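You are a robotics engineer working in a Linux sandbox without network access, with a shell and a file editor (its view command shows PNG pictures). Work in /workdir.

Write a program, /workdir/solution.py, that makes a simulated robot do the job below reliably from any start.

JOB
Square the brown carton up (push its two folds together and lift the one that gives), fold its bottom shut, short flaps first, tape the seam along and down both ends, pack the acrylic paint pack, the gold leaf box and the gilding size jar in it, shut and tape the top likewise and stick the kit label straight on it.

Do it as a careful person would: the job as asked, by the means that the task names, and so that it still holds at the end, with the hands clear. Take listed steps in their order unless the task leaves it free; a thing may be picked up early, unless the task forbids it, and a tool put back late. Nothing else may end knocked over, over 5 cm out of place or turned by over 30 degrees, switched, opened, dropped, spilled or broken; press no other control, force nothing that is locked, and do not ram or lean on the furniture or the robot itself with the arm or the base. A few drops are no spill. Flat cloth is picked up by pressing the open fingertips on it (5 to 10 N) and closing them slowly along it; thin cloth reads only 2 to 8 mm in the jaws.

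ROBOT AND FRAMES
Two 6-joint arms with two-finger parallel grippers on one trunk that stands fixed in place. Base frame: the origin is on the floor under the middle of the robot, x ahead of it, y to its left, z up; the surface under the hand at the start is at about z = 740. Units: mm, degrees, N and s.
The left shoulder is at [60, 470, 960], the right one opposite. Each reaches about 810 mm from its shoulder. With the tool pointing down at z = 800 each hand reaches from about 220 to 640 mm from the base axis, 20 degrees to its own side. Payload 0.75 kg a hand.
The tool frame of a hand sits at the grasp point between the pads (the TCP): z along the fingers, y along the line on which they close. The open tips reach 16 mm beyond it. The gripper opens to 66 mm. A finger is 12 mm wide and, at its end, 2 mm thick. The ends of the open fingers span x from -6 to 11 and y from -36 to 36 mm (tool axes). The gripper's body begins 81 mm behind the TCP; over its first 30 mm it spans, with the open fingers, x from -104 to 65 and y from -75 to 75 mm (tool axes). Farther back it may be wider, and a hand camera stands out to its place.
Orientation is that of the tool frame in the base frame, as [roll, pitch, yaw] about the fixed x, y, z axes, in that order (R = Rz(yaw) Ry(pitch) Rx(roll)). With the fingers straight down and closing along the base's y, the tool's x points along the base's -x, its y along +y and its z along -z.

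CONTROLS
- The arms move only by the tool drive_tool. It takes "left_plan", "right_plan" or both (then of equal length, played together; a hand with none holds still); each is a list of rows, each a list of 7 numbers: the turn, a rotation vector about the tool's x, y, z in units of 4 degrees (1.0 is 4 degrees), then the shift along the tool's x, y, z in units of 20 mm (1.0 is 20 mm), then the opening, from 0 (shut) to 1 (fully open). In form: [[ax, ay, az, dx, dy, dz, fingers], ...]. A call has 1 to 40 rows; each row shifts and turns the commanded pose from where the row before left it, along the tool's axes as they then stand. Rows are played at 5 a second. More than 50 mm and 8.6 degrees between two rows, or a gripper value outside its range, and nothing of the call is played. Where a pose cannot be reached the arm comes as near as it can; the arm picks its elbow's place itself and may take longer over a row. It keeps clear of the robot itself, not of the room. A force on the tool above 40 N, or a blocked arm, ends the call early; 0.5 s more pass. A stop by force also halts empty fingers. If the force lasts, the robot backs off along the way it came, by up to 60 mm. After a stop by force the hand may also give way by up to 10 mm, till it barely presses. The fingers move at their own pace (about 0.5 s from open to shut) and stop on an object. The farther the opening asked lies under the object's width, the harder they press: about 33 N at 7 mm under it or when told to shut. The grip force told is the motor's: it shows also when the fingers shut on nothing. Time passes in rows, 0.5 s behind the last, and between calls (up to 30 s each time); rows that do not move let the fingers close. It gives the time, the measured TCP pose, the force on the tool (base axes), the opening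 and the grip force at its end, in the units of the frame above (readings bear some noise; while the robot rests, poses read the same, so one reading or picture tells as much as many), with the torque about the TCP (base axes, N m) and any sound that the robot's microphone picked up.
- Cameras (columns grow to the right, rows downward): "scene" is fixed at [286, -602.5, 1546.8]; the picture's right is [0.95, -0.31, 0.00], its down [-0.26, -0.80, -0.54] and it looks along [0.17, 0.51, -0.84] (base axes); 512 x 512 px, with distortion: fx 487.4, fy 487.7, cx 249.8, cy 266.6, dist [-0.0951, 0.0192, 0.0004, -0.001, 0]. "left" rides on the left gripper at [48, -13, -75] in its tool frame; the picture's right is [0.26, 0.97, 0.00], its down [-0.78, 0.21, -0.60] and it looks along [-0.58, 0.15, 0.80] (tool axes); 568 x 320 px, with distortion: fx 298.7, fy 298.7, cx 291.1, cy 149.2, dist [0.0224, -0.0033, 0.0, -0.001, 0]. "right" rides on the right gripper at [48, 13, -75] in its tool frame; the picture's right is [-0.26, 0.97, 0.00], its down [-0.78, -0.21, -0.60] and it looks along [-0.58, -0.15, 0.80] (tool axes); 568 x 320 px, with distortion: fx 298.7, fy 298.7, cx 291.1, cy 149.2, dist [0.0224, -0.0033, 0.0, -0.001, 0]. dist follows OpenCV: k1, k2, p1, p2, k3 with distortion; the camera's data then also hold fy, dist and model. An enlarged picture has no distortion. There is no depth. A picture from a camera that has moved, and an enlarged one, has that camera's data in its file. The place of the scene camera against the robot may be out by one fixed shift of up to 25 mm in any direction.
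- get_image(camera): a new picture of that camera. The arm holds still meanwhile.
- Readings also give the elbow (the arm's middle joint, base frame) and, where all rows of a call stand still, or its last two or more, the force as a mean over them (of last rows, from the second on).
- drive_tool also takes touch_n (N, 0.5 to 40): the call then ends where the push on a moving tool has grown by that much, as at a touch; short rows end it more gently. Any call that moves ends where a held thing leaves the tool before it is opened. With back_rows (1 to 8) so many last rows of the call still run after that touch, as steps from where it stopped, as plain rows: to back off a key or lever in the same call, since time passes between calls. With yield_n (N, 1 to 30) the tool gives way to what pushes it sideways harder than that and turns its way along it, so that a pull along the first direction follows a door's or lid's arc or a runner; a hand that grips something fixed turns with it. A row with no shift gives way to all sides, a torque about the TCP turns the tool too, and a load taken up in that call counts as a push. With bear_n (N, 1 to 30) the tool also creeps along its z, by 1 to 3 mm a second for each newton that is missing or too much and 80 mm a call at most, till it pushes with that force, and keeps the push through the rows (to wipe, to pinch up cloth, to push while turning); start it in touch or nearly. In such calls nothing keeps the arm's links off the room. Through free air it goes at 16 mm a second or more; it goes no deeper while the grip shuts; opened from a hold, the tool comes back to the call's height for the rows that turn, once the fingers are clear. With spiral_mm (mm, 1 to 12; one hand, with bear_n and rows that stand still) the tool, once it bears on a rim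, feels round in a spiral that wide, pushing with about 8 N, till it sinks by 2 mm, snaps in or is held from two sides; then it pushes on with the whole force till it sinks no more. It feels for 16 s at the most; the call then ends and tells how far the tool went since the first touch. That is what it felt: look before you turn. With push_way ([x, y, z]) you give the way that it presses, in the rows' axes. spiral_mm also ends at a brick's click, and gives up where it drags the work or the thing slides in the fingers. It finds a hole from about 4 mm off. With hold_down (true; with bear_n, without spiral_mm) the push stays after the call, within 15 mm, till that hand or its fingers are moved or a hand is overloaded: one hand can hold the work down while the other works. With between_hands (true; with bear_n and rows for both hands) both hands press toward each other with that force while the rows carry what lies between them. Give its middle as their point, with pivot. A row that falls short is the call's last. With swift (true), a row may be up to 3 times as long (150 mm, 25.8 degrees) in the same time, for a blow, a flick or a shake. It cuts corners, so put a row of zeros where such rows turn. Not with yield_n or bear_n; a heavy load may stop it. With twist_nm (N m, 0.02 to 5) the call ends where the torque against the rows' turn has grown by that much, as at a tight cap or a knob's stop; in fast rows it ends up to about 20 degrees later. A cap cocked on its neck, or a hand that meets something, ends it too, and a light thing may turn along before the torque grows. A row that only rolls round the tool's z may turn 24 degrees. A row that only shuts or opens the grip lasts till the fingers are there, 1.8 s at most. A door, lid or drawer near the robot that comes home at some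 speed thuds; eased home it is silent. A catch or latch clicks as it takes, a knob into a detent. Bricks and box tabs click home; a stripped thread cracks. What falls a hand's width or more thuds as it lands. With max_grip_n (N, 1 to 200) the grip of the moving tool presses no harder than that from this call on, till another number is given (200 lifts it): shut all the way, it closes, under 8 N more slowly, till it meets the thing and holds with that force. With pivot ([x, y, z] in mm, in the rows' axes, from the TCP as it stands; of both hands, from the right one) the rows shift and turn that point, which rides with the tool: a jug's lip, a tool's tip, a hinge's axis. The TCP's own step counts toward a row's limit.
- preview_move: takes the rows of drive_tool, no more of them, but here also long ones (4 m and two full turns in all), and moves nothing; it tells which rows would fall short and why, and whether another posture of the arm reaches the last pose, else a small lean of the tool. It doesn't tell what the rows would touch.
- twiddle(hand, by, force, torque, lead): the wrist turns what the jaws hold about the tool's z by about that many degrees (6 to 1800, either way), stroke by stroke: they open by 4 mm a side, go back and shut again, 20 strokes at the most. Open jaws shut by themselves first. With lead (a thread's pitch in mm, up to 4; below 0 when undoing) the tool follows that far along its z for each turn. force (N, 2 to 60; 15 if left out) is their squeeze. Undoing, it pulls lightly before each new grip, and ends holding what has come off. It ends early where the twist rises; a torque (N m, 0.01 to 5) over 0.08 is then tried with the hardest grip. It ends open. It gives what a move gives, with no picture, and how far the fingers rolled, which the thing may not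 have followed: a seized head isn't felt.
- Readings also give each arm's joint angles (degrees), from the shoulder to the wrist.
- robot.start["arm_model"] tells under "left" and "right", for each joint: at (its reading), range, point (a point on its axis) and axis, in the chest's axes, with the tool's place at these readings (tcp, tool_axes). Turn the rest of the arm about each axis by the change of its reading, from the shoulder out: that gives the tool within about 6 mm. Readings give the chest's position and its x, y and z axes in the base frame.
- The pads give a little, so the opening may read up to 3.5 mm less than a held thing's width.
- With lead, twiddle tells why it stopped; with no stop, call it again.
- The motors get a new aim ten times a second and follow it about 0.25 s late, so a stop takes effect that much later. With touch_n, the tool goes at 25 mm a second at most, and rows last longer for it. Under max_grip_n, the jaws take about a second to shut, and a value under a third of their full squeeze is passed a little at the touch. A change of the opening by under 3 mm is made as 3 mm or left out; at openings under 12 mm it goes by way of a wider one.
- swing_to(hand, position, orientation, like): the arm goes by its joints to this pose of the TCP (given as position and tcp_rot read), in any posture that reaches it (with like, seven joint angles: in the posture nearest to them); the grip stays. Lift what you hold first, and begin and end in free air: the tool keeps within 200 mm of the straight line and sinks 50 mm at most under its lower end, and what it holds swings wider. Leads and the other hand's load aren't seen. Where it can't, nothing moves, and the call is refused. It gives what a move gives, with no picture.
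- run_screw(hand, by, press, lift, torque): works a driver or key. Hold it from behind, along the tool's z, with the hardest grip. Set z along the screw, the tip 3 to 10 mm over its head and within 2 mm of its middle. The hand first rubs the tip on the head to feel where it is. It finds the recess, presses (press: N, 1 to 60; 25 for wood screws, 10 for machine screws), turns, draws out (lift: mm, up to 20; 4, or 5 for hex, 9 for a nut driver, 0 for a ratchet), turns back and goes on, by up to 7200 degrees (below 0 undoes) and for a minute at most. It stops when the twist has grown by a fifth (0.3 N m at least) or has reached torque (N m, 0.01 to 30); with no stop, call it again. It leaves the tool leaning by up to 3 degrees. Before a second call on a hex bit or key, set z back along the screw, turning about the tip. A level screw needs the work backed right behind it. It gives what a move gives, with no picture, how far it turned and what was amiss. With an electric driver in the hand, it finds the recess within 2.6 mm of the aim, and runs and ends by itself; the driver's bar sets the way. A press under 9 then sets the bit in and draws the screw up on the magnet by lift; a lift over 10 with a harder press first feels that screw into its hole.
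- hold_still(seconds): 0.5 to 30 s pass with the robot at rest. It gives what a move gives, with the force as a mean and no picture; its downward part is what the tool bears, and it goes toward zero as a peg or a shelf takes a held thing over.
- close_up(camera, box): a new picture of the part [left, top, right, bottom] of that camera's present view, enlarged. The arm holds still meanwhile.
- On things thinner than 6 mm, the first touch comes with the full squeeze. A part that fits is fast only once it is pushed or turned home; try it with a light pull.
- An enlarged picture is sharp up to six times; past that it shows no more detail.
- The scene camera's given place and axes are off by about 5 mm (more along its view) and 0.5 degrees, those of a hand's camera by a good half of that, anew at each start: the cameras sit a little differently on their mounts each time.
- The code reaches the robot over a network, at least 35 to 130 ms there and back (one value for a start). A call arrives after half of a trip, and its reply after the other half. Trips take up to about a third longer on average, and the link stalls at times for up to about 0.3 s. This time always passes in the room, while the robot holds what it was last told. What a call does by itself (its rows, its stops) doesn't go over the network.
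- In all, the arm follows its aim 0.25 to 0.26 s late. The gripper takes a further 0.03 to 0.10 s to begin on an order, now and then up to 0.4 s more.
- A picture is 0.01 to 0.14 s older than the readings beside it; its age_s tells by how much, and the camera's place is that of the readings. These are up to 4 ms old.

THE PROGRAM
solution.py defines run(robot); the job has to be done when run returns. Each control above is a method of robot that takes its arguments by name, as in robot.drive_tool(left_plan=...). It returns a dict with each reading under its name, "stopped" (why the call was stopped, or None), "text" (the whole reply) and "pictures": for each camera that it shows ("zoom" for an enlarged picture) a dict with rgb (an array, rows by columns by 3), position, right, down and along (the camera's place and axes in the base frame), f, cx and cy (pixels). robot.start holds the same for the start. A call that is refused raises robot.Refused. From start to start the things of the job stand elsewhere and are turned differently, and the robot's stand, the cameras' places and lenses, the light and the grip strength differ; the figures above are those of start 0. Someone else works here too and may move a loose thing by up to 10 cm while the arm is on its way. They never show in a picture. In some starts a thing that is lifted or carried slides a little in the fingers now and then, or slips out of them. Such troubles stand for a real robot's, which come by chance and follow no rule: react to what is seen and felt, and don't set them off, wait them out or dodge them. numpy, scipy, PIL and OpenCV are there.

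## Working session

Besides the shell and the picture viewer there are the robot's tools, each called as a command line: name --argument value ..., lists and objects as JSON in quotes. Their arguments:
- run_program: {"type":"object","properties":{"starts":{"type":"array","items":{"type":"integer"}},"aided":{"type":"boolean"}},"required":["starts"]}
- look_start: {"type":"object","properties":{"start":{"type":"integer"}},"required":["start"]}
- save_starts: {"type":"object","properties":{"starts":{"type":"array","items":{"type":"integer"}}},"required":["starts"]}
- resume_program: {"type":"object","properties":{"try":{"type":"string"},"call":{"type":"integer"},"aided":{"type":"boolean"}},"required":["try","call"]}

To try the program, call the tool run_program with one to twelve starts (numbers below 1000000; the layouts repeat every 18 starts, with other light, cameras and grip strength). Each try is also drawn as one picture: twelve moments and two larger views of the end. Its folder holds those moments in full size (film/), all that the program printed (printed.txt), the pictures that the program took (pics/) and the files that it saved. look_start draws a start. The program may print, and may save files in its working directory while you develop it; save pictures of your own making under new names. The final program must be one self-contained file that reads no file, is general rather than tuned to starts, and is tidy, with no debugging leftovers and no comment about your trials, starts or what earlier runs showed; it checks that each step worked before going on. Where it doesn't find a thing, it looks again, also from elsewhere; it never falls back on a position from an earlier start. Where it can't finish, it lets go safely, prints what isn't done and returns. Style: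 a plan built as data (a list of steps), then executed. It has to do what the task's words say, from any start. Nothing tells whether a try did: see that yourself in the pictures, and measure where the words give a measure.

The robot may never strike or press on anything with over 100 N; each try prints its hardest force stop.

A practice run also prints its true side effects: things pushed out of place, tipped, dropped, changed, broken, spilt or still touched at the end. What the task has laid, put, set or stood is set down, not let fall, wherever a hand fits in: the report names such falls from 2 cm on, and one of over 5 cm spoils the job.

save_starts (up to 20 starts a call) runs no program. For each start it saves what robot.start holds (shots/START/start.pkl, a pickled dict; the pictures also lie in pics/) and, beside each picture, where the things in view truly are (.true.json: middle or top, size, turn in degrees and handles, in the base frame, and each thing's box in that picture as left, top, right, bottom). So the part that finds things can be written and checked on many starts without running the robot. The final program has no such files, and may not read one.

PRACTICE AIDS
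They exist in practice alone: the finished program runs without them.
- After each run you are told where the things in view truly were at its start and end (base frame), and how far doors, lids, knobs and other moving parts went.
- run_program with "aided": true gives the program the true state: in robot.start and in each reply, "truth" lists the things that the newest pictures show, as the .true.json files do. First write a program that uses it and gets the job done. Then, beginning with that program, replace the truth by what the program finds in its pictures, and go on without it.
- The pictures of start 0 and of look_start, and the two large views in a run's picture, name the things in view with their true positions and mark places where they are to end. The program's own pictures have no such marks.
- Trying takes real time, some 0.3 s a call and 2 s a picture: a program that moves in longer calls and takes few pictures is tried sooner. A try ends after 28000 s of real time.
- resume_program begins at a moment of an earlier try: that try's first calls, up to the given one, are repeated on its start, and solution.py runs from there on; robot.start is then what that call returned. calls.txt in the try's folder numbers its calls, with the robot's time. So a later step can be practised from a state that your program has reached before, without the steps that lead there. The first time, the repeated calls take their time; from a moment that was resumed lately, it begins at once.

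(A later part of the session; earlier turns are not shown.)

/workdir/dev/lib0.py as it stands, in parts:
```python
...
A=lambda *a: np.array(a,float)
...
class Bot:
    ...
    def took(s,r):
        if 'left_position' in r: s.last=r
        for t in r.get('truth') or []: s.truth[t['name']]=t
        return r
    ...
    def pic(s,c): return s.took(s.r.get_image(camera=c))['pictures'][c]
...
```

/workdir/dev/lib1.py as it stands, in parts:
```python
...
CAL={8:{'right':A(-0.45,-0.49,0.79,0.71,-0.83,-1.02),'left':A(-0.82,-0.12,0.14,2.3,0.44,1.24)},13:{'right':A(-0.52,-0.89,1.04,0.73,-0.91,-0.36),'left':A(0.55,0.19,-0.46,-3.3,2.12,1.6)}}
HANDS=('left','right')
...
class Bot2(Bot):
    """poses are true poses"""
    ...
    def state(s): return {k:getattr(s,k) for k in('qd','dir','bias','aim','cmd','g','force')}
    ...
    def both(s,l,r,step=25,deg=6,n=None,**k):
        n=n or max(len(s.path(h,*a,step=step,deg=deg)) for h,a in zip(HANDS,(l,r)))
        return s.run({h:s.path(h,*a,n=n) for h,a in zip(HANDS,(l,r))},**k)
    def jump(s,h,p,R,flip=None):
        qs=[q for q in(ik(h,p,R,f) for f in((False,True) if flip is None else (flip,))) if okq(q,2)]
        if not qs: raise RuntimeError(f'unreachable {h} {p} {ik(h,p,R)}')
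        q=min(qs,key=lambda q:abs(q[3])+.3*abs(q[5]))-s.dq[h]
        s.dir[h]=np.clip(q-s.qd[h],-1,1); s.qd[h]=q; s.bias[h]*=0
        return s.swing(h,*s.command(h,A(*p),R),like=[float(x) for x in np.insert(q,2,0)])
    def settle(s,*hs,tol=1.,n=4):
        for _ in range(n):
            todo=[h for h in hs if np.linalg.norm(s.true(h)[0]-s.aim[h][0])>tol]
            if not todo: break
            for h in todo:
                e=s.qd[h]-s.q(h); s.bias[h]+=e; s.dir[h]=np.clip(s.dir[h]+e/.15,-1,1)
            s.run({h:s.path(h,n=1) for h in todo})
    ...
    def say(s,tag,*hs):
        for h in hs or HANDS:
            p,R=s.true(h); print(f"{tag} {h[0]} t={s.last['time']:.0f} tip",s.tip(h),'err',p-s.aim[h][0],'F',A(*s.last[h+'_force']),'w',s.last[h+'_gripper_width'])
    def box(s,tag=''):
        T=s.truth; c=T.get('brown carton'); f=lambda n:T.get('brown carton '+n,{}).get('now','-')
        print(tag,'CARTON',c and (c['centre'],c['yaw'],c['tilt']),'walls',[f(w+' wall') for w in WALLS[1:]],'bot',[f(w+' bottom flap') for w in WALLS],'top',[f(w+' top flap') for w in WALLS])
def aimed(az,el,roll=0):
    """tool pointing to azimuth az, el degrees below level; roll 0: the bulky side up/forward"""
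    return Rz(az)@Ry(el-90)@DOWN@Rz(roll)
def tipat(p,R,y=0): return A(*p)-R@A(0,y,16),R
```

```bash
cd /workdir; ls dev runs; cat dev/mk.sh; cat dev/lib0.py
```

```text
dev:
007_start13.pkl
007_start8.pkl
e1.py
e2.py
e3.py
kin.py
lib0.py
lib1.py
mk.sh
sheet.py
t.py
t2.py
vis0.py

runs:
002_start1
003_start0
004_start3
005_start3
006_start8
007_start13
007_start8
008_start8
009_start8
010_start13
011_start13
012_start13
#!/bin/bash
cd /workdir/dev; cat "$@" > /workdir/solution.py
import numpy as np, json, pickle, math
import cv2
from scipy.spatial.transform import Rotation as Rot
np.set_printoptions(precision=1,suppress=True,linewidth=200)
A=lambda *a: np.array(a,float)
def unit(v): v=np.asarray(v,float); return v/np.linalg.norm(v)
def rpy(r): return Rot.from_euler('xyz',r,degrees=True).as_matrix()
def to_rpy(R): return Rot.from_matrix(R).as_euler('xyz',degrees=True)
def turn(axis,deg): return Rot.from_rotvec(unit(axis)*np.radians(deg)).as_matrix()
def rv(R): return np.degrees(Rot.from_matrix(R).as_rotvec())
X,Y,Z=np.eye(3)
DOWN=np.diag([-1.,1,-1])
def frame(z,y):
    z=unit(z); y=unit(np.asarray(y,float)-z*np.dot(y,z)); return np.column_stack([np.cross(y,z),y,z])
def down(yaw): return turn(Z,yaw)@DOWN
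class Bot:
    def __init__(s,robot):
        s.r=robot; s.last=robot.start; s.log=[]
        s.cmd={h:s.pose(h) for h in('left','right')}
        s.g={h:min(1,s.last[h+'_gripper_width']/66) for h in('left','right')}
        s.truth={}
    def pose(s,h): return A(*s.last[h+'_position']),rpy(s.last[h+'_tcp_rot'])
    def took(s,r):
        if 'left_position' in r: s.last=r
        for t in r.get('truth') or []: s.truth[t['name']]=t
        return r
    def swing(s,h,p,R,**k):
        r=s.took(s.r.swing_to(hand=h,position=[float(x) for x in p],orientation=[float(x) for x in to_rpy(R)],**k))
        s.cmd[h]=(A(*p),R); return r
    def rows(s,h,poses):
        p,R=s.cmd[h]; out=[]
        for q,Q,g in poses:
            out.append([float(x) for x in [*(rv(R.T@Q)/4),*(R.T@(q-p)/20),g]]); p,R=q,Q
        return out
    def line(s,h,p=None,R=None,g=None,step=30,deg=7,n=None,start=None):
        p0,R0=start or s.cmd[h]; p=p0 if p is None else A(*p); R=R0 if R is None else R; g=s.g[h] if g is None else g
        w=rv(R0.T@R)
        n=n or max(1,math.ceil(np.linalg.norm(p-p0)/step),math.ceil(np.linalg.norm(w)/deg))
        return [(p0+(p-p0)*i/n,R0@Rot.from_rotvec(np.radians(w)*i/n).as_matrix(),g) for i in range(1,n+1)]
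    def play(s,paths,**k):
        n=max(len(v) for v in paths.values())
        paths={h:v+[v[-1]]*(n-len(v)) for h,v in paths.items()}
        for i in range(0,n,40):
            r=s.took(s.r.drive_tool(**{h+'_plan':s.rows(h,v[i:i+40]) for h,v in paths.items()},**k))
            for h,v in paths.items():
                e=v[i:i+40][-1]; s.cmd[h]=e[:2]; s.g[h]=e[2]
            if r['stopped']:
                print('STOP',r['stopped'])
                for h in paths: s.cmd[h]=s.pose(h)
                break
        return r
    def move(s,h,p=None,R=None,g=None,step=30,deg=7,n=None,**k):
        return s.play({h:s.line(h,p,R,g,step,deg,n)},**k)
    def show(s,h,tag=''):
        p,R=s.pose(h); q,Q=s.cmd[h]
        print(tag,h,'t',s.last['time'],'p',p,'err',p-q,'rerr',rv(R@Q.T),'F',s.last[h+'_force'],'T',s.last[h+'_wrist_torque'],'w',s.last[h+'_gripper_width'],'q',s.last[h+'_joint angles'])
    def pic(s,c): return s.took(s.r.get_image(camera=c))['pictures'][c]
    def zoom(s,c,box): return s.took(s.r.close_up(camera=c,box=[float(x) for x in box]))['pictures']['zoom']
CAM_P={'left':A(48,-13,-75),'right':A(48,13,-75)}
CAM_R={'left':np.column_stack([unit([.26,.97,0]),unit([-.78,.21,-.6]),unit([-.58,.15,.8])]),'right':np.column_stack([unit([-.26,.97,0]),unit([-.78,-.21,-.6]),unit([-.58,-.15,.8])])}
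def project(pic,P):
    P=np.asarray(P,float); d=(P-pic['position'])@np.column_stack([pic['right'],pic['down'],pic['along']])
    x,y=d[...,0]/d[...,2],d[...,1]/d[...,2]
    k=pic.get('dist')
    if k is not None:
        r2=x*x+y*y; s=1+k[0]*r2+k[1]*r2*r2+k[4]*r2**3
        x,y=x*s+2*k[2]*x*y+k[3]*(r2+2*x*x),y*s+k[2]*(r2+2*y*y)+2*k[3]*x*y
    return np.stack([pic['f']*x+pic['cx'],pic.get('fy',pic['f'])*y+pic['cy']],-1)
SH={'left':A(60,470,960),'right':A(60,-470,960)}
SG={'left':-1,'right':1}
def Ry(d): c,s=math.cos(math.radians(d)),math.sin(math.radians(d)); return np.array([[c,0,s],[0,1,0],[-s,0,c]])
def Rz(d): c,s=math.cos(math.radians(d)),math.sin(math.radians(d)); return np.array([[c,-s,0],[s,c,0],[0,0,1]])
def Rx(d): c,s=math.cos(math.radians(d)),math.sin(math.radians(d)); return np.array([[1,0,0],[0,c,-s],[0,s,c]])
LO=A(-175,-104,2,-175,-105,-175); HI=A(175,70,178,175,126,175)
def fk(h,q,full=False):
    if len(q)==7: q=np.delete(q,2)
    s=SG[h]; R=Rz(s*q[0])@Ry(q[1]); e=SH[h]+R@A(59.55,0,300); R=R@Ry(q[2]); w=e+R@A(0,0,300)
    R=R@Rz(s*q[3])@Ry(q[4])@Rz(s*q[5]); p=w+R@A(0,0,199.8)
    return (p,R,e,w) if full else (p,R)
def ik(h,p,R,flip=False):
    s=SG[h]; d=A(*p)-R[:,2]*199.8-SH[h]; az=math.degrees(math.atan2(d[1],d[0])); r=math.hypot(d[0],d[1]); D=np.linalg.norm(d)
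    a=math.hypot(59.55,300); off=math.degrees(math.atan2(59.55,300))
    c=(D*D-a*a-9e4)/(600*a)
    if abs(c)>1: return None
    el=math.degrees(math.acos(c)); b=math.degrees(math.acos((a*a+D*D-9e4)/(2*a*D)))
    q2=math.degrees(math.atan2(r,d[2]))-b-off; q3=el+off
    M=(Rz(az)@Ry(q2+q3)).T@R
    q5=math.degrees(math.acos(np.clip(M[2,2],-1,1))); q4=math.degrees(math.atan2(M[1,2],M[0,2])); q6=math.degrees(math.atan2(M[2,1],-M[2,0]))
    if flip: q5=-q5; q4=(q4+360)%360-180; q6=(q6+360)%360-180
    return A(s*az,q2,q3,s*q4,q5,s*q6)
def okq(q,m=0): return q is not None and np.all(q>LO+m) and np.all(q<HI-m)
def cam_pose(h,C,T,up,lift=0):
    """tool pose with the camera at C, T seen `lift` degrees above the picture's middle"""
    a=unit(A(*T)-A(*C)); r=unit(np.cross(a,up)); d=np.cross(a,r)
    Rc=np.column_stack([r,d,a])@Rx(-lift)
    U,_,Vt=np.linalg.svd(CAM_R[h]); R=Rc@(U@Vt).T
    return A(*C)-R@CAM_P[h],R
def ray(pic,uv):
    uv=np.asarray(uv,float); x=(uv[...,0]-pic['cx'])/pic['f']; y=(uv[...,1]-pic['cy'])/pic.get('fy',pic['f'])
    k=pic.get('dist')
    if k is not None:
        x0,y0=x,y
        for _ in range(8):
            r2=x*x+y*y; s=1+k[0]*r2+k[1]*r2*r2+k[4]*r2**3
            x,y=(x0-2*k[2]*x*y-k[3]*(r2+2*x*x))/s,(y0-k[2]*(r2+2*y*y)-2*k[3]*x*y)/s
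    return np.multiply.outer(x,pic['right'])+np.multiply.outer(y,pic['down'])+pic['along']
def onz(pic,uv,z):
    d=ray(pic,uv); return pic['position']+d*((z-pic['position'][2])/d[...,2])[...,None]
def load(f):
    f=f[:-4] if f.endswith('.png') else f
    p={k:(np.array(v,float) if isinstance(v,list) else v) for k,v in json.load(open(f+'.json')).items()}
    p['rgb']=cv2.imread(f+'.png')[...,::-1].copy(); return p
def hand_points(g=1):
    o=33*g; P=[]
    for s in(-1,1):
        P+=[(x,s*(o+1),16) for x in(-6,6)]+[(x,s*(o+26),z) for x in(-26,26) for z in(-50,-68)]+[(x,s*75,z) for x in(-30,30) for z in(-70,-97)]
        P+=[(-104,s*21,-105),(-92,s*21,-86),(-60,s*21,-125),(30,s*25,-130),(-30,s*25,-130),(30,s*30,-200),(-30,s*30,-200)]
    P+=[(62,y,z) for y in(-26,26) for z in(-64,-88)]
    return np.array(P,float)
```

```bash
cd /workdir; cat dev/vis0.py; cat dev/lib1.py; cat dev/e3.py
```

```text
from scipy.optimize import least_squares
L,W,HS,HL,FL,TH=210.,150.,94.,101.,75.,3.5
FW={'long':204.,'short':142.}
WALLS=('front','right','back','left')
def carton(p,R,ang,top=(0,0,0,0),bot=(0,0,0,0),dims=None):
    """panels (centre, axes, half sizes); frame: origin mid of the front wall's inner face, x along it to the right, y into the carton, z to the top"""
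    L_,W_,HS_,HL_,FL_,TH_,FWL,FWS=dims if dims is not None else (L,W,HS,HL,FL,TH,FW['long'],FW['short'])
    d=A(math.cos(math.radians(ang)),math.sin(math.radians(ang)),0)
    c=[A(-L_/2,0,0),A(L_/2,0,0),A(L_/2,0,0)+W_*d,A(-L_/2,0,0)+W_*d]
    C,Ax,S=[],[],[]
    for i in range(4):
        a,b=c[i],c[(i+1)%4]; t=unit(b-a); n=np.cross(t,Z); m=(a+b)/2
        h=(HS_ if i%2 else HL_)/2; w=(FWS if i%2 else FWL)/2
        C.append(m+n*TH_/2); Ax.append(np.column_stack([t,n,Z])); S.append(((W_ if i%2 else L_)/2,TH_/2,h))
        for s,f in((1,top[i]),(-1,bot[i])):
            f=math.radians(f); e=s*Z*math.cos(f)-n*math.sin(f); o=n*math.cos(f)+s*Z*math.sin(f)
            C.append(m+s*h*Z+e*FL_/2+o*TH_/2); Ax.append(np.column_stack([t,o,e])); S.append((w,TH_/2,FL_/2))
    return np.array(C)@R.T+p,R@np.array(Ax),np.array(S)
def flat_pose(c,yaw):
    x=Rz(yaw)@X; return A(c[0],c[1],740+TH),np.column_stack([x,Z,np.cross(x,Z)])
def hits(o,D,boxes):
    """distance along each ray D from o to each box (inf: missed)"""
    C,Ax,S=boxes
    oo=np.einsum('bij,bi->bj',Ax,o-C); dd=np.einsum('bij,ni->nbj',Ax,D); dd[np.abs(dd)<1e-9]=1e-9
    t1=(-S-oo)/dd; t2=(S-oo)/dd; lo=np.minimum(t1,t2).max(-1); hi=np.maximum(t1,t2).min(-1)
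    return np.where((lo<=hi)&(lo>0),lo,np.inf)
def edge_samples(boxes,gap=12):
    I,U,T=[],[],[]
    for i,s in enumerate(boxes[2]):
        for k in range(3):
            if s[k]<5: continue
            n=max(2,int(2*s[k]/gap)); j,l=[a for a in range(3) if a!=k]
            for a in(-1,1):
                for b in(-1,1):
                    u=np.zeros((n,3)); u[:,k]=(np.arange(n)+.5)/n*2-1; u[:,j]=a; u[:,l]=b
                    I+=[i]*n; U.append(u); T+=[k]*n
    return np.array(I),np.vstack(U),np.array(T)
def at(boxes,I,U): return boxes[0][I]+np.einsum('nij,nj->ni',boxes[1][I],U*boxes[2][I])
def outline(pic,boxes,gap=12):
    I,U,T=edge_samples(boxes,gap); P=at(boxes,I,U); o=pic['position']; D=P-o
    side=np.cross(boxes[1][I,:,T],D); side/=np.linalg.norm(side,axis=1)[:,None]
    side*=np.sign(np.einsum('ni,ni->n',side,P-boxes[0][I]))[:,None]
    keep=np.isinf(hits(o,D+side*.05,boxes).min(1))&np.isinf(hits(o,D+side*3,boxes).min(1))&(D@pic['along']>20)
    uv=project(pic,P); n=project(pic,P+side)-uv
    t=project(pic,P+boxes[1][I,:,T])-uv; m=np.stack([t[:,1],-t[:,0]],1); m/=np.linalg.norm(m,axis=1)[:,None]+1e-9
    m*=np.sign((m*n).sum(1))[:,None]
    H,Wd=pic['rgb'].shape[:2]; keep&=(uv>3).all(1)&(uv[:,0]<Wd-4)&(uv[:,1]<H-4)
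    return I[keep],U[keep],uv[keep],m[keep]
def warm(rgb,sig=.8):
    f=cv2.GaussianBlur(rgb.astype(np.float32),(0,0),sig)
    return (f[...,0]-f[...,2])/(f.sum(-1)+30)
def finger_mask(pic,h,g,grow=7):
    m=np.zeros(pic['rgb'].shape[:2],np.uint8); cam=dict(pic,position=CAM_P[h],right=CAM_R[h][:,0],down=CAM_R[h][:,1],along=CAM_R[h][:,2],dist=None)
    for s in(-1,1):
        o=33*g; P=[(x,s*(o+y),16) for x in(-6,7) for y in(0,2)]+[(x,s*(o+y),-48) for x in(-26,26) for y in(6,26)]
        cv2.fillConvexPoly(m,cv2.convexHull(np.round(project(cam,np.array(P))).astype(np.int32)),1)
    return cv2.dilate(m,np.ones((2*grow+1,2*grow+1),np.uint8))>0
def find_edges(f,mask,uv,n,r):
    s=np.arange(-r-3,r+3.01,.5); q=(uv[:,None]+n[:,None]*s[None,:,None]).astype(np.float32)
    v=cv2.remap(f,q[...,0],q[...,1],cv2.INTER_LINEAR,borderMode=cv2.BORDER_REPLICATE)
    bad=cv2.remap(mask.astype(np.uint8),q[...,0],q[...,1],cv2.INTER_NEAREST,borderValue=1)>0
    k=np.r_[np.ones(4),0,-np.ones(4)].astype(np.float32)/4
    g=cv2.filter2D(v,-1,k[None]); g[cv2.dilate(bad.astype(np.uint8),np.ones((1,7),np.uint8))>0]=0; g[:,:5]=0; g[:,-5:]=0
    j=np.argmax(g*(1-.4*(s/(r+3))**2),1).clip(1,len(s)-2); i=np.arange(len(j))
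    a,b,c=g[i,j-1],g[i,j],g[i,j+1]; den=a-2*b+c
    off=s[j]+.5*np.clip(np.where(den<-1e-6,.5*(a-c)/np.minimum(den,-1e-6),0),-1,1)
    return off,np.where((a>0)&(c>0),b,0)
def moved(pic,x,about=None):
    Q=Rot.from_rotvec(np.radians(x[3:6])).as_matrix(); c=pic['position'] if about is None else about
    return dict(pic,position=c+Q@(pic['position']-c)+x[:3],right=Q@pic['right'],down=Q@pic['down'],along=Q@pic['along'])
def locate_cam(pic,boxes,mask,radii=(40,25,12,6,3,2),sig=A(15,15,15,3,3,3)):
    f=warm(pic['rgb']); x=np.zeros(6)
    lin=cv2.GaussianBlur(pic['rgb'].astype(np.float32),(0,0),.6); lin=(lin[...,0]-lin[...,2])/400
    for r in radii:
        I,U,uv,n=outline(moved(pic,x),boxes,8); off,st=find_edges(f if r>3 else lin,mask,uv,n,r); ok=st>.04
        P=at(boxes,I,U)[ok]; tgt=(uv+n*off[:,None])[ok]; n=n[ok]; sc=max(.4,r/6)
        res=lambda x: np.r_[((project(moved(pic,x),P)-tgt)*n).sum(1)/sc,x/sig]
        s=least_squares(res,x,loss='cauchy'); x=s.x
    e=s.fun[:-6]*sc
    return x,np.linalg.inv(s.jac.T@s.jac),(np.abs(e)<1).sum(),len(ok),np.median(np.abs(e)),(I[ok],U[ok],tgt,n)
def joints(h,q):
    s=SG[h]; ax=[s*Z]; pt=[SH[h]]; R=Rz(s*q[0]); ax.append(R@Y); pt.append(SH[h]); R=R@Ry(q[1]); e=SH[h]+R@A(59.55,0,300); ax.append(R@Y); pt.append(e)
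    R=R@Ry(q[2]); w=e+R@A(0,0,300); ax.append(s*R@Z); pt.append(w); R=R@Rz(s*q[3]); ax.append(R@Y); pt.append(w); R=R@Ry(q[4]); ax.append(s*R@Z); pt.append(w); R=R@Rz(s*q[5])
    return np.array(ax),np.array(pt),R,w+R@A(0,0,199.8)
def grav(h,q):
    ax,pt,R,p=joints(h,q)
    ms=[(1,.79,pt[1]*.3+pt[2]*.7),(2,.32,pt[2]*.65+pt[3]*.35),(3,.41,pt[2]*.15+pt[3]*.85),(4,.12,pt[3]+R@A(0,0,45)),(5,.85,pt[3]+R@A(-12,0,105))]
    return np.array([sum(ax[j]@np.cross((c-pt[j])/1e3,A(0,0,-9.81*m)) for k,m,c in ms if k>=j) for j in range(6)])
def ikn(h,p,R,near):
    best=None
    for f in(False,True):
        q=ik(h,p,R,f)
        if q is None: return None
        q[[3,5]]+=360*np.round((near-q)[[3,5]]/360)
        if best is None or np.abs(q-near).sum()<np.abs(best-near).sum(): best=q
    return best
SAG=A(0,.145,.125,.5,.35,0); FRIC=A(.18,.65,.4,.12,.12,.25)
CAL={8:{'right':A(-0.45,-0.49,0.79,0.71,-0.83,-1.02),'left':A(-0.82,-0.12,0.14,2.3,0.44,1.24)},13:{'right':A(-0.52,-0.89,1.04,0.73,-0.91,-0.36),'left':A(0.55,0.19,-0.46,-3.3,2.12,1.6)}}
HANDS=('left','right')
COMP=A(.66,.115,.126,.4,.7,2.7)
class Bot2(Bot):
    """poses are true poses"""
    def __init__(s,robot,cal,state=None):
        Bot.__init__(s,robot); s.dq=cal; s.took(robot.start)
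        s.qd={h:s.q(h) for h in HANDS}; s.dir={h:np.zeros(6) for h in HANDS}; s.bias={h:np.zeros(6) for h in HANDS}
        s.aim={h:s.true(h) for h in HANDS}; s.calls=0; s.force={h:np.zeros(3) for h in HANDS}; s.rec=[]
        if state: s.__dict__.update(state)
    def state(s): return {k:getattr(s,k) for k in('qd','dir','bias','aim','cmd','g','force')}
    def q(s,h):
        q=np.delete(s.last[h+'_joint angles'],2); r=ikn(h,*s.pose(h),q)
        return r if r is not None and np.abs(r-q).max()<.3 else q
    def true(s,h):
        q=s.q(h); p,R=s.pose(h); p0,R0=fk(h,q); p1,R1=fk(h,q+s.dq[h]); return p+p1-p0,R1@R0.T@R
    def solve(s,h,p,R):
        q=ikn(h,p,R,s.qd[h]+s.dq[h])
        if not okq(q): raise RuntimeError(f'unreachable {h} {p} {R[:,2]} {q}')
        return q-s.dq[h]
    def command(s,h,p,R):
        q=s.solve(h,p,R); s.dir[h]=np.clip(s.dir[h]+(q-s.qd[h])/.15,-1,1); s.qd[h]=q; s.aim[h]=(p,R)
        ax,pt,R,p=joints(h,q); tau=np.cross(ax,(p+16*R[:,2]-pt)/1e3)@s.force[h]
        return fk(h,q-SAG*grav(h,q)+FRIC*s.dir[h]+s.bias[h]+COMP*tau)
    def path(s,h,p=None,R=None,g=None,step=25,deg=6,n=None): return s.line(h,p,R,g,step,deg,n,start=s.aim[h])
    def run(s,paths,**k):
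        r=s.play({h:[(*s.command(h,p,R),g) for p,R,g in v] for h,v in paths.items()},**k)
        s.rec.append({h:dict(q=s.q(h),qc=ikn(h,*s.cmd[h],s.q(h)),qd=s.qd[h],F=A(*r[h+'_force']),T=A(*r[h+'_wrist_torque']),ff=s.force[h].copy()) for h in HANDS})
        if r['stopped']:
            for h in paths: s.aim[h]=s.true(h); s.qd[h]=s.q(h)
        return r
    def go(s,h,p=None,R=None,g=None,step=25,deg=6,n=None,**k): return s.run({h:s.path(h,p,R,g,step,deg,n)},**k)
    def both(s,l,r,step=25,deg=6,n=None,**k):
        n=n or max(len(s.path(h,*a,step=step,deg=deg)) for h,a in zip(HANDS,(l,r)))
        return s.run({h:s.path(h,*a,n=n) for h,a in zip(HANDS,(l,r))},**k)
    def jump(s,h,p,R,flip=None):
        qs=[q for q in(ik(h,p,R,f) for f in((False,True) if flip is None else (flip,))) if okq(q,2)]
        if not qs: raise RuntimeError(f'unreachable {h} {p} {ik(h,p,R)}')
        q=min(qs,key=lambda q:abs(q[3])+.3*abs(q[5]))-s.dq[h]
        s.dir[h]=np.clip(q-s.qd[h],-1,1); s.qd[h]=q; s.bias[h]*=0
        return s.swing(h,*s.command(h,A(*p),R),like=[float(x) for x in np.insert(q,2,0)])
    def settle(s,*hs,tol=1.,n=4):
        for _ in range(n):
            todo=[h for h in hs if np.linalg.norm(s.true(h)[0]-s.aim[h][0])>tol]
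            if not todo: break
            for h in todo:
                e=s.qd[h]-s.q(h); s.bias[h]+=e; s.dir[h]=np.clip(s.dir[h]+e/.15,-1,1)
            s.run({h:s.path(h,n=1) for h in todo})
    def tip(s,h): p,R=s.true(h); return p+16*R[:,2]
    def say(s,tag,*hs):
        for h in hs or HANDS:
            p,R=s.true(h); print(f"{tag} {h[0]} t={s.last['time']:.0f} tip",s.tip(h),'err',p-s.aim[h][0],'F',A(*s.last[h+'_force']),'w',s.last[h+'_gripper_width'])
    def box(s,tag=''):
        T=s.truth; c=T.get('brown carton'); f=lambda n:T.get('brown carton '+n,{}).get('now','-')
        print(tag,'CARTON',c and (c['centre'],c['yaw'],c['tilt']),'walls',[f(w+' wall') for w in WALLS[1:]],'bot',[f(w+' bottom flap') for w in WALLS],'top',[f(w+' top flap') for w in WALLS])
def aimed(az,el,roll=0):
    """tool pointing to azimuth az, el degrees below level; roll 0: the bulky side up/forward"""
    return Rz(az)@Ry(el-90)@DOWN@Rz(roll)
def tipat(p,R,y=0): return A(*p)-R@A(0,y,16),R
def run(robot):
    b=Bot2(robot,CAL[13])
    RL=aimed(-80,54,80); RR=aimed(80,54,-80)
    b.jump('left',*tipat((378,-10,900),RL)); b.jump('right',*tipat((368,-390,900),RR))
    b.both((*tipat((378,-12,755),RL),0),(*tipat((368,-390,755),RR),0))
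    b.pic('scene')
    b.settle(*HANDS)
    for zl,zr in((742,748),(742,750),(742,752),(744.5,749),(746,749),(746,751)):
        c=b.truth['brown carton']['centre'][1]
        pl,pr=A(378,c+105+1,zl),A(368,c-255-1,zr)
        b.force={h:np.zeros(3) for h in HANDS}
        b.both(tipat(pl+3*Y,RL),tipat(pr-3*Y,RR),n=4); b.settle(*HANDS,tol=.7)
        for F in(3,10,18,26):
            b.force['left']=A(0,-F,0); b.force['right']=A(0,F,0)
            r=b.both(tipat(pl,RL),tipat(pr,RR),n=2)
        b.say(f'push{zl,zr}'); b.box()
        b.took(robot.hold_still(seconds=5)); b.box()
        if b.truth['brown carton left wall']['now']>5: break
        for F in(14,0):
            b.force['left']=A(0,-F,0); b.force['right']=A(0,F,0)
            r=b.both(tipat(pl,RL),tipat(pr,RR),n=2)
    b.pic('left'); b.pic('right')
    b.pic('scene'); b.box()
    pickle.dump(b.rec,open('rec.pkl','wb'))
```

```bash
cd /workdir; ls runs/012_start13 runs/012_start13/*; cat runs/012_start13/printed.txt; cat shots/13/pics/000_scene.true.json | head -150
```

```text
runs/012_start13/calls.txt
runs/012_start13/film.png
runs/012_start13/printed.txt
runs/012_start13/rec.pkl
runs/012_start13/solution.py

runs/012_start13:
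calls.txt
film
film.png
pics
printed.txt
rec.pkl
solution.py

runs/012_start13/film:
00_0s.png
01_7s.png
02_19s.png
03_31s.png
04_43s.png
05_54s.png
06_65s.png
07_76s.png
08_87s.png
09_98s.png
10_110s.png
11_113s.png

runs/012_start13/pics:
000_left.json
000_left.png
000_right.json
000_right.png
000_scene.json
000_scene.png
005_scene.json
005_scene.png
100_left.json
100_left.png
101_right.json
101_right.png
102_scene.json
102_scene.png
push(742, 748) l t=20 tip [379.1 -17.9 743.5] err [1.1 1.  1.6] F [ 1.8 24.9 14.2] w 0.0
push(742, 748) r t=20 tip [ 370.1 -382.6  749.7] err [ 2.1 -1.6  1.7] F [  1.4 -23.7  -0.2] w 0.0
 CARTON ([413.0, -127.0, 742.0], -91.0, 0) walls [2.3, 177.7, 2.3] bot [0.0, -0.0, 0.0, 0.0] top [0.0, -0.0, '-', 0.0]
 CARTON ([413.0, -127.0, 742.0], -91.0, 0) walls [2.4, 177.6, 2.4] bot [0.0, -0.0, 0.0, 0.0] top [0.0, -0.0, '-', 0.0]
push(742, 750) l t=37 tip [374.2 -20.9 743.4] err [-3.5  1.   1.5] F [ 1.4 24.  15.8] w 0.0
push(742, 750) r t=37 tip [ 366.7 -384.9  752.1] err [-1.3 -0.9  2.1] F [  1.1 -25.1  -5.8] w 0.0
 CARTON ([405.0, -129.0, 742.0], -90.0, 0) walls [3.0, 177.0, 3.0] bot [0.0, -0.0, 0.0, 0.0] top [0.1, 0.0, '-', 0.0]
 CARTON ([405.0, -129.0, 742.0], -90.0, 0) walls [3.2, 176.8, 3.2] bot [0.0, -0.0, 0.0, 0.0] top [0.1, 0.0, '-', 0.0]
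push(742, 752) l t=54 tip [387.  -23.5 742.8] err [ 8.6 -0.4  0.7] F [ 4.8 19.1 16.5] w 0.0
push(742, 752) r t=54 tip [ 366.1 -386.7  753.9] err [-1.9 -1.8  1.9] F [ -0.4 -23.2  -5.6] w 0.0
 CARTON ([412.0, -132.0, 742.0], -92.0, 0) walls [3.7, 176.3, 3.7] bot [0.0, -0.0, 0.0, 0.0] top [0.2, 0.0, '-', 0.0]
 CARTON ([412.0, -132.0, 742.0], -92.0, 0) walls [3.8, 176.2, 3.8] bot [0.0, -0.0, 0.0, 0.0] top [0.2, 0.0, '-', 0.0]
push(744.5, 749) l t=71 tip [382.7 -25.  743.6] err [ 4.6  2.  -0.9] F [-0.3 21.4 12.8] w 0.0
push(744.5, 749) r t=71 tip [ 365.5 -389.2  749.7] err [-2.4 -0.2  0.7] F [ -2.7 -19.   -5. ] w 0.0
 CARTON ([410.0, -134.0, 742.0], -91.0, 0) walls [2.1, 177.9, 2.1] bot [0.0, -0.0, 0.0, 0.0] top [0.2, 0.0, '-', 0.0]
 CARTON ([410.0, -134.0, 742.0], -91.0, 0) walls [2.3, 177.7, 2.3] bot [0.0, -0.0, 0.0, 0.0] top [0.2, 0.0, '-', 0.0]
push(746, 749) l t=87 tip [376.  -31.1 744.3] err [-1.9  0.8 -1.6] F [ 0.2 24.   8.1] w 0.0
push(746, 749) r t=87 tip [ 368.9 -395.2  749.7] err [ 0.9 -1.3  0.6] F [ -0.5 -25.2  -0.8] w 0.0
 CARTON ([404.0, -139.0, 742.0], -89.0, 0) walls [2.1, 177.9, 2.1] bot [0.0, -0.0, 0.0, 0.0] top [0.2, 0.1, '-', 0.0]
 CARTON ([404.0, -139.0, 742.0], -89.0, 0) walls [2.1, 177.9, 2.1] bot [0.0, -0.0, 0.0, 0.0] top [0.2, 0.1, '-', 0.0]
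push(746, 751) l t=104 tip [378.8 -33.3 747.9] err [0.7 0.6 1.9] F [-2.5 25.8  7.5] w 0.0
push(746, 751) r t=104 tip [ 369.5 -397.5  753.1] err [ 1.4 -1.5  2.1] F [  4.  -24.7  -5.7] w 0.0
 CARTON ([403.0, -141.0, 742.0], -89.0, 0) walls [3.3, 176.7, 3.3] bot [0.0, -0.0, 0.0, 0.0] top [0.2, 0.1, '-', 0.0]
 CARTON ([403.0, -141.0, 742.0], -89.0, 0) walls [3.5, 176.5, 3.5] bot [0.0, -0.0, 0.0, 0.0] top [0.2, 0.1, '-', 0.0]
 CARTON ([405.0, -142.0, 742.0], -89.0, 0) walls [3.2, 176.8, 3.2] bot [0.0, -0.0, 0.0, 0.0] top [0.2, 0.1, '-', 0.0]
{"time_s": 0.0, "things": [{"name": "brown carton", "centre": [410.0, -125.0, 742.0], "size": [210.0, 101.0, 4.0], "yaw": -90.0, "tilt": 0, "foot_top_z": [740.0, 743.0]}, {"name": "acrylic paint pack", "centre": [320.0, 199.0, 754.0], "size": [110.0, 52.0, 28.0], "yaw": 149.0, "tilt": 0, "foot_top_z": [740.0, 768.0], "box": [171, 183, 220, 212]}, {"name": "brown carton inside", "top": [365.0, -125.0, 818.0], "size": [198.0, 138.0], "yaw": -90.0}, {"name": "gold leaf box", "centre": [301.0, 39.0, 756.0], "size": [85.0, 50.0, 32.0], "yaw": 50.0, "tilt": 0, "foot_top_z": [740.0, 772.0], "box": [172, 219, 213, 258]}, {"name": "gilding size jar", "centre": [423.0, 211.0, 760.0], "size": [48.0, 48.0, 41.0], "yaw": 166.0, "tilt": 0, "foot_top_z": [740.0, 781.0], "box": [226, 177, 244, 200]}, {"name": "kit label", "centre": [505.0, 90.0, 815.0], "size": [76.0, 114.0, 0.0], "yaw": -90.0, "tilt": 0, "foot_top_z": [814.0, 816.0], "box": [251, 183, 306, 207]}, {"name": "brown carton left bottom flap", "centre": [325.0, -95.0, 748.0], "handles": [[295.0, -119.0, 749.0]], "moves": "turns", "axis": [0.0, -1.0, 0.03], "pivot": [363.0, -95.0, 748.0], "now": 0.0, "shut_open": [90.0, 0.0], "box": [190, 256, 234, 309]}, {"name": "brown carton front bottom flap",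 "centre": [321.0, -125.0, 742.0], "handles": [[291.0, -91.0, 742.0]], "moves": "turns", "axis": [0.0, 1.0, 0.0], "pivot": [359.0, -125.0, 742.0], "now": 0.0, "shut_open": [90.0, 0.0], "box": [188, 261, 232, 311]}, {"name": "brown carton left wall", "centre": [410.0, -95.0, 748.0], "moves": "turns", "axis": [-1.0, 0.0, 0.0], "pivot": [410.0, -170.0, 749.0], "now": 2.0, "shut_open": [90.0, 0.0], "box": [224, 251, 281, 304]}, {"name": "brown carton back bottom flap", "centre": [321.0, -275.0, 751.0], "handles": [[292.0, -309.0, 751.0]], "moves": "turns", "axis": [0.0, -1.0, 0.0], "pivot": [359.0, -275.0, 751.0], "now": 0.0, "shut_open": [90.0, 0.0], "box": [194, 306, 251, 407]}, {"name": "brown carton back wall", "centre": [410.0, -275.0, 751.0], "moves": "turns", "axis": [-1.0, 0.0, 0.0], "pivot": [410.0, -380.0, 749.0], "now": 178.0, "shut_open": [90.0, 0.0], "box": [232, 298, 312, 401]}, {"name": "brown carton right bottom flap", "centre": [325.0, -305.0, 744.0], "handles": [[295.0, -281.0, 744.0]], "moves": "turns", "axis": [0.0, 1.0, -0.03], "pivot": [363.0, -305.0, 744.0], "now": -0.0, "shut_open": [90.0, 0.0], "box": [207, 400, 251, 408]}, {"name": "brown carton left top flap", "centre": [495.0, -95.0, 748.0], "handles": [[525.0, -95.0, 748.0]], "moves": "turns", "axis": [0.0, 1.0, -0.03], "pivot": [457.0, -95.0, 748.0], "now": 0.0, "shut_open": [90.0, 0.0], "box": [267, 247, 318, 298]}, {"name": "label feeder", "centre": [531.0, 90.0, 777.0], "size": [120.0, 118.0, 75.0], "yaw": -90.0, "tilt": 0, "foot_top_z": [740.0, 815.0], "box": [260, 178, 320, 236]}, {"name": "brown carton front top flap", "centre": [499.0, -125.0, 742.0], "handles": [[529.0, -125.0, 742.0]], "moves": "turns", "axis": [0.0, -1.0, 0.0], "pivot": [461.0, -125.0, 742.0], "now": 0.0, "shut_open":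 [90.0, 0.0], "box": [284, 248, 318, 299]}, {"name": "brown carton right wall", "centre": [410.0, -305.0, 744.0], "moves": "turns", "axis": [-1.0, 0.0, 0.0], "pivot": [410.0, -230.0, 743.0], "now": 2.0, "shut_open": [90.0, 0.0], "box": [253, 392, 309, 402]}]}
```

look_start --start 13

```text
time: 0.0
left_position: [322.0, 147.1, 1015.3]
left_tcp_rot: [179.0, -0.8, 179.8]
left_force: [0.6, -0.5, 0.2]
left_wrist_torque: [-0.03, 0.02, 0.01]
left_gripper_width: 66.0
left_grip_force: 0.1
left_joint angles: [51.0, 12.2, 0.0, 82.7, 0.0, 86.4, 50.7]
left_elbow: [136.0, 376.1, 1241.0]
right_position: [324.1, -140.5, 1016.5]
right_tcp_rot: [-179.1, -0.6, -179.8]
right_force: [-0.1, 1.0, -0.2]
right_wrist_torque: [-0.03, 0.05, -0.02]
right_gripper_width: 66.0
right_grip_force: 0.0
right_joint angles: [51.3, 13.3, 0.0, 81.0, 0.0, 86.9, 51.0]
right_elbow: [139.0, -370.9, 1238.1]
chest position: [0.0, 0.0, 959.9]
chest axes: [[1.0, 0.0004, 0.0], [-0.0004, 1.0, 0.0], [0.0, 0.0, 1.0]]
pictures: runs/013_start13/pics/000_scene.png, runs/013_start13/pics/000_right.png, runs/013_start13/pics/000_left.png
```

View /workdir/runs/012_start13/film.png

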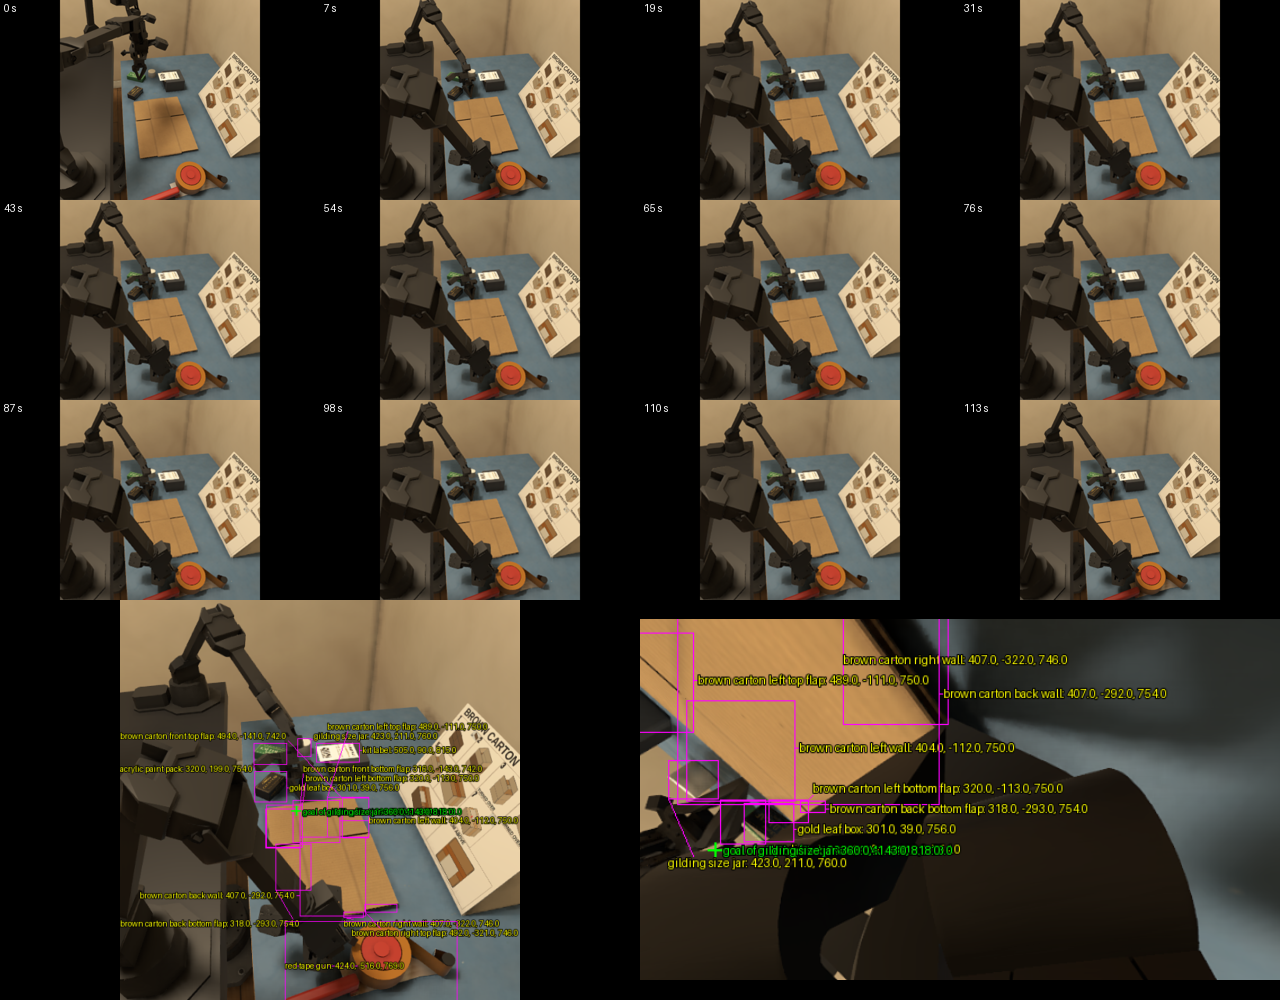

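```bash
cd /workdir; cat > dev/e4.py <<'E'
def run(robot):
    b=Bot2(robot,CAL[13])
    RL=aimed(-80,54,80); RR=aimed(80,54,-80)
    b.jump('left',*tipat((378,-10,900),RL)); b.jump('right',*tipat((368,-390,900),RR))
    b.both((*tipat((378,-12,755),RL),0),(*tipat((368,-390,755),RR),0))
    b.pic('scene')
    b.settle(*HANDS)
    c=b.truth['brown carton']['centre'][1]
    pl,pr=A(378,c+105+1,742),A(372,c-255-1,750)
    b.both(tipat(pl+3*Y,RL),tipat(pr-3*Y,RR),n=4); b.settle(*HANDS,tol=.7)
    for F in(3,10,18,25):
        b.force['left']=A(0,-F,0); b.force['right']=A(0,F,0)
        r=b.both(tipat(pl,RL),tipat(pr,RR),n=2)
    b.say('push'); b.box()
    for th,F in((4,25),(5,25),(6,25),(8,22),(11,16),(15,12),(20,8),(30,5),(40,3),(50,2),(60,2),(70,1),(80,1),(90,1)):
        b.force['left']=A(0,-F,0); b.force['right']=A(0,F,0)
        t=math.radians(th); q=A(pr[0],c-105-150*math.cos(t)-1,744.5+150*math.sin(t))
        b.both(tipat(pl,aimed(-80,54-max(0,th-40)*.2,80)),tipat(q,RR),n=3)
        b.say(f'th{th}'); b.box()
    b.pic('scene'); b.box()
    pickle.dump(b.state(),open('state.pkl','wb'))
    b.force={h:np.zeros(3) for h in HANDS}
    b.both(tipat(pl+A(0,20,10),RL),tipat(q+A(0,-40,20),RR)); b.box()
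    for i in range(3): b.took(robot.hold_still(seconds=5)); b.box()
    b.pic('scene'); b.box()
E
dev/mk.sh lib0.py vis0.py lib1.py e4.py
```

```text
(no output)
```

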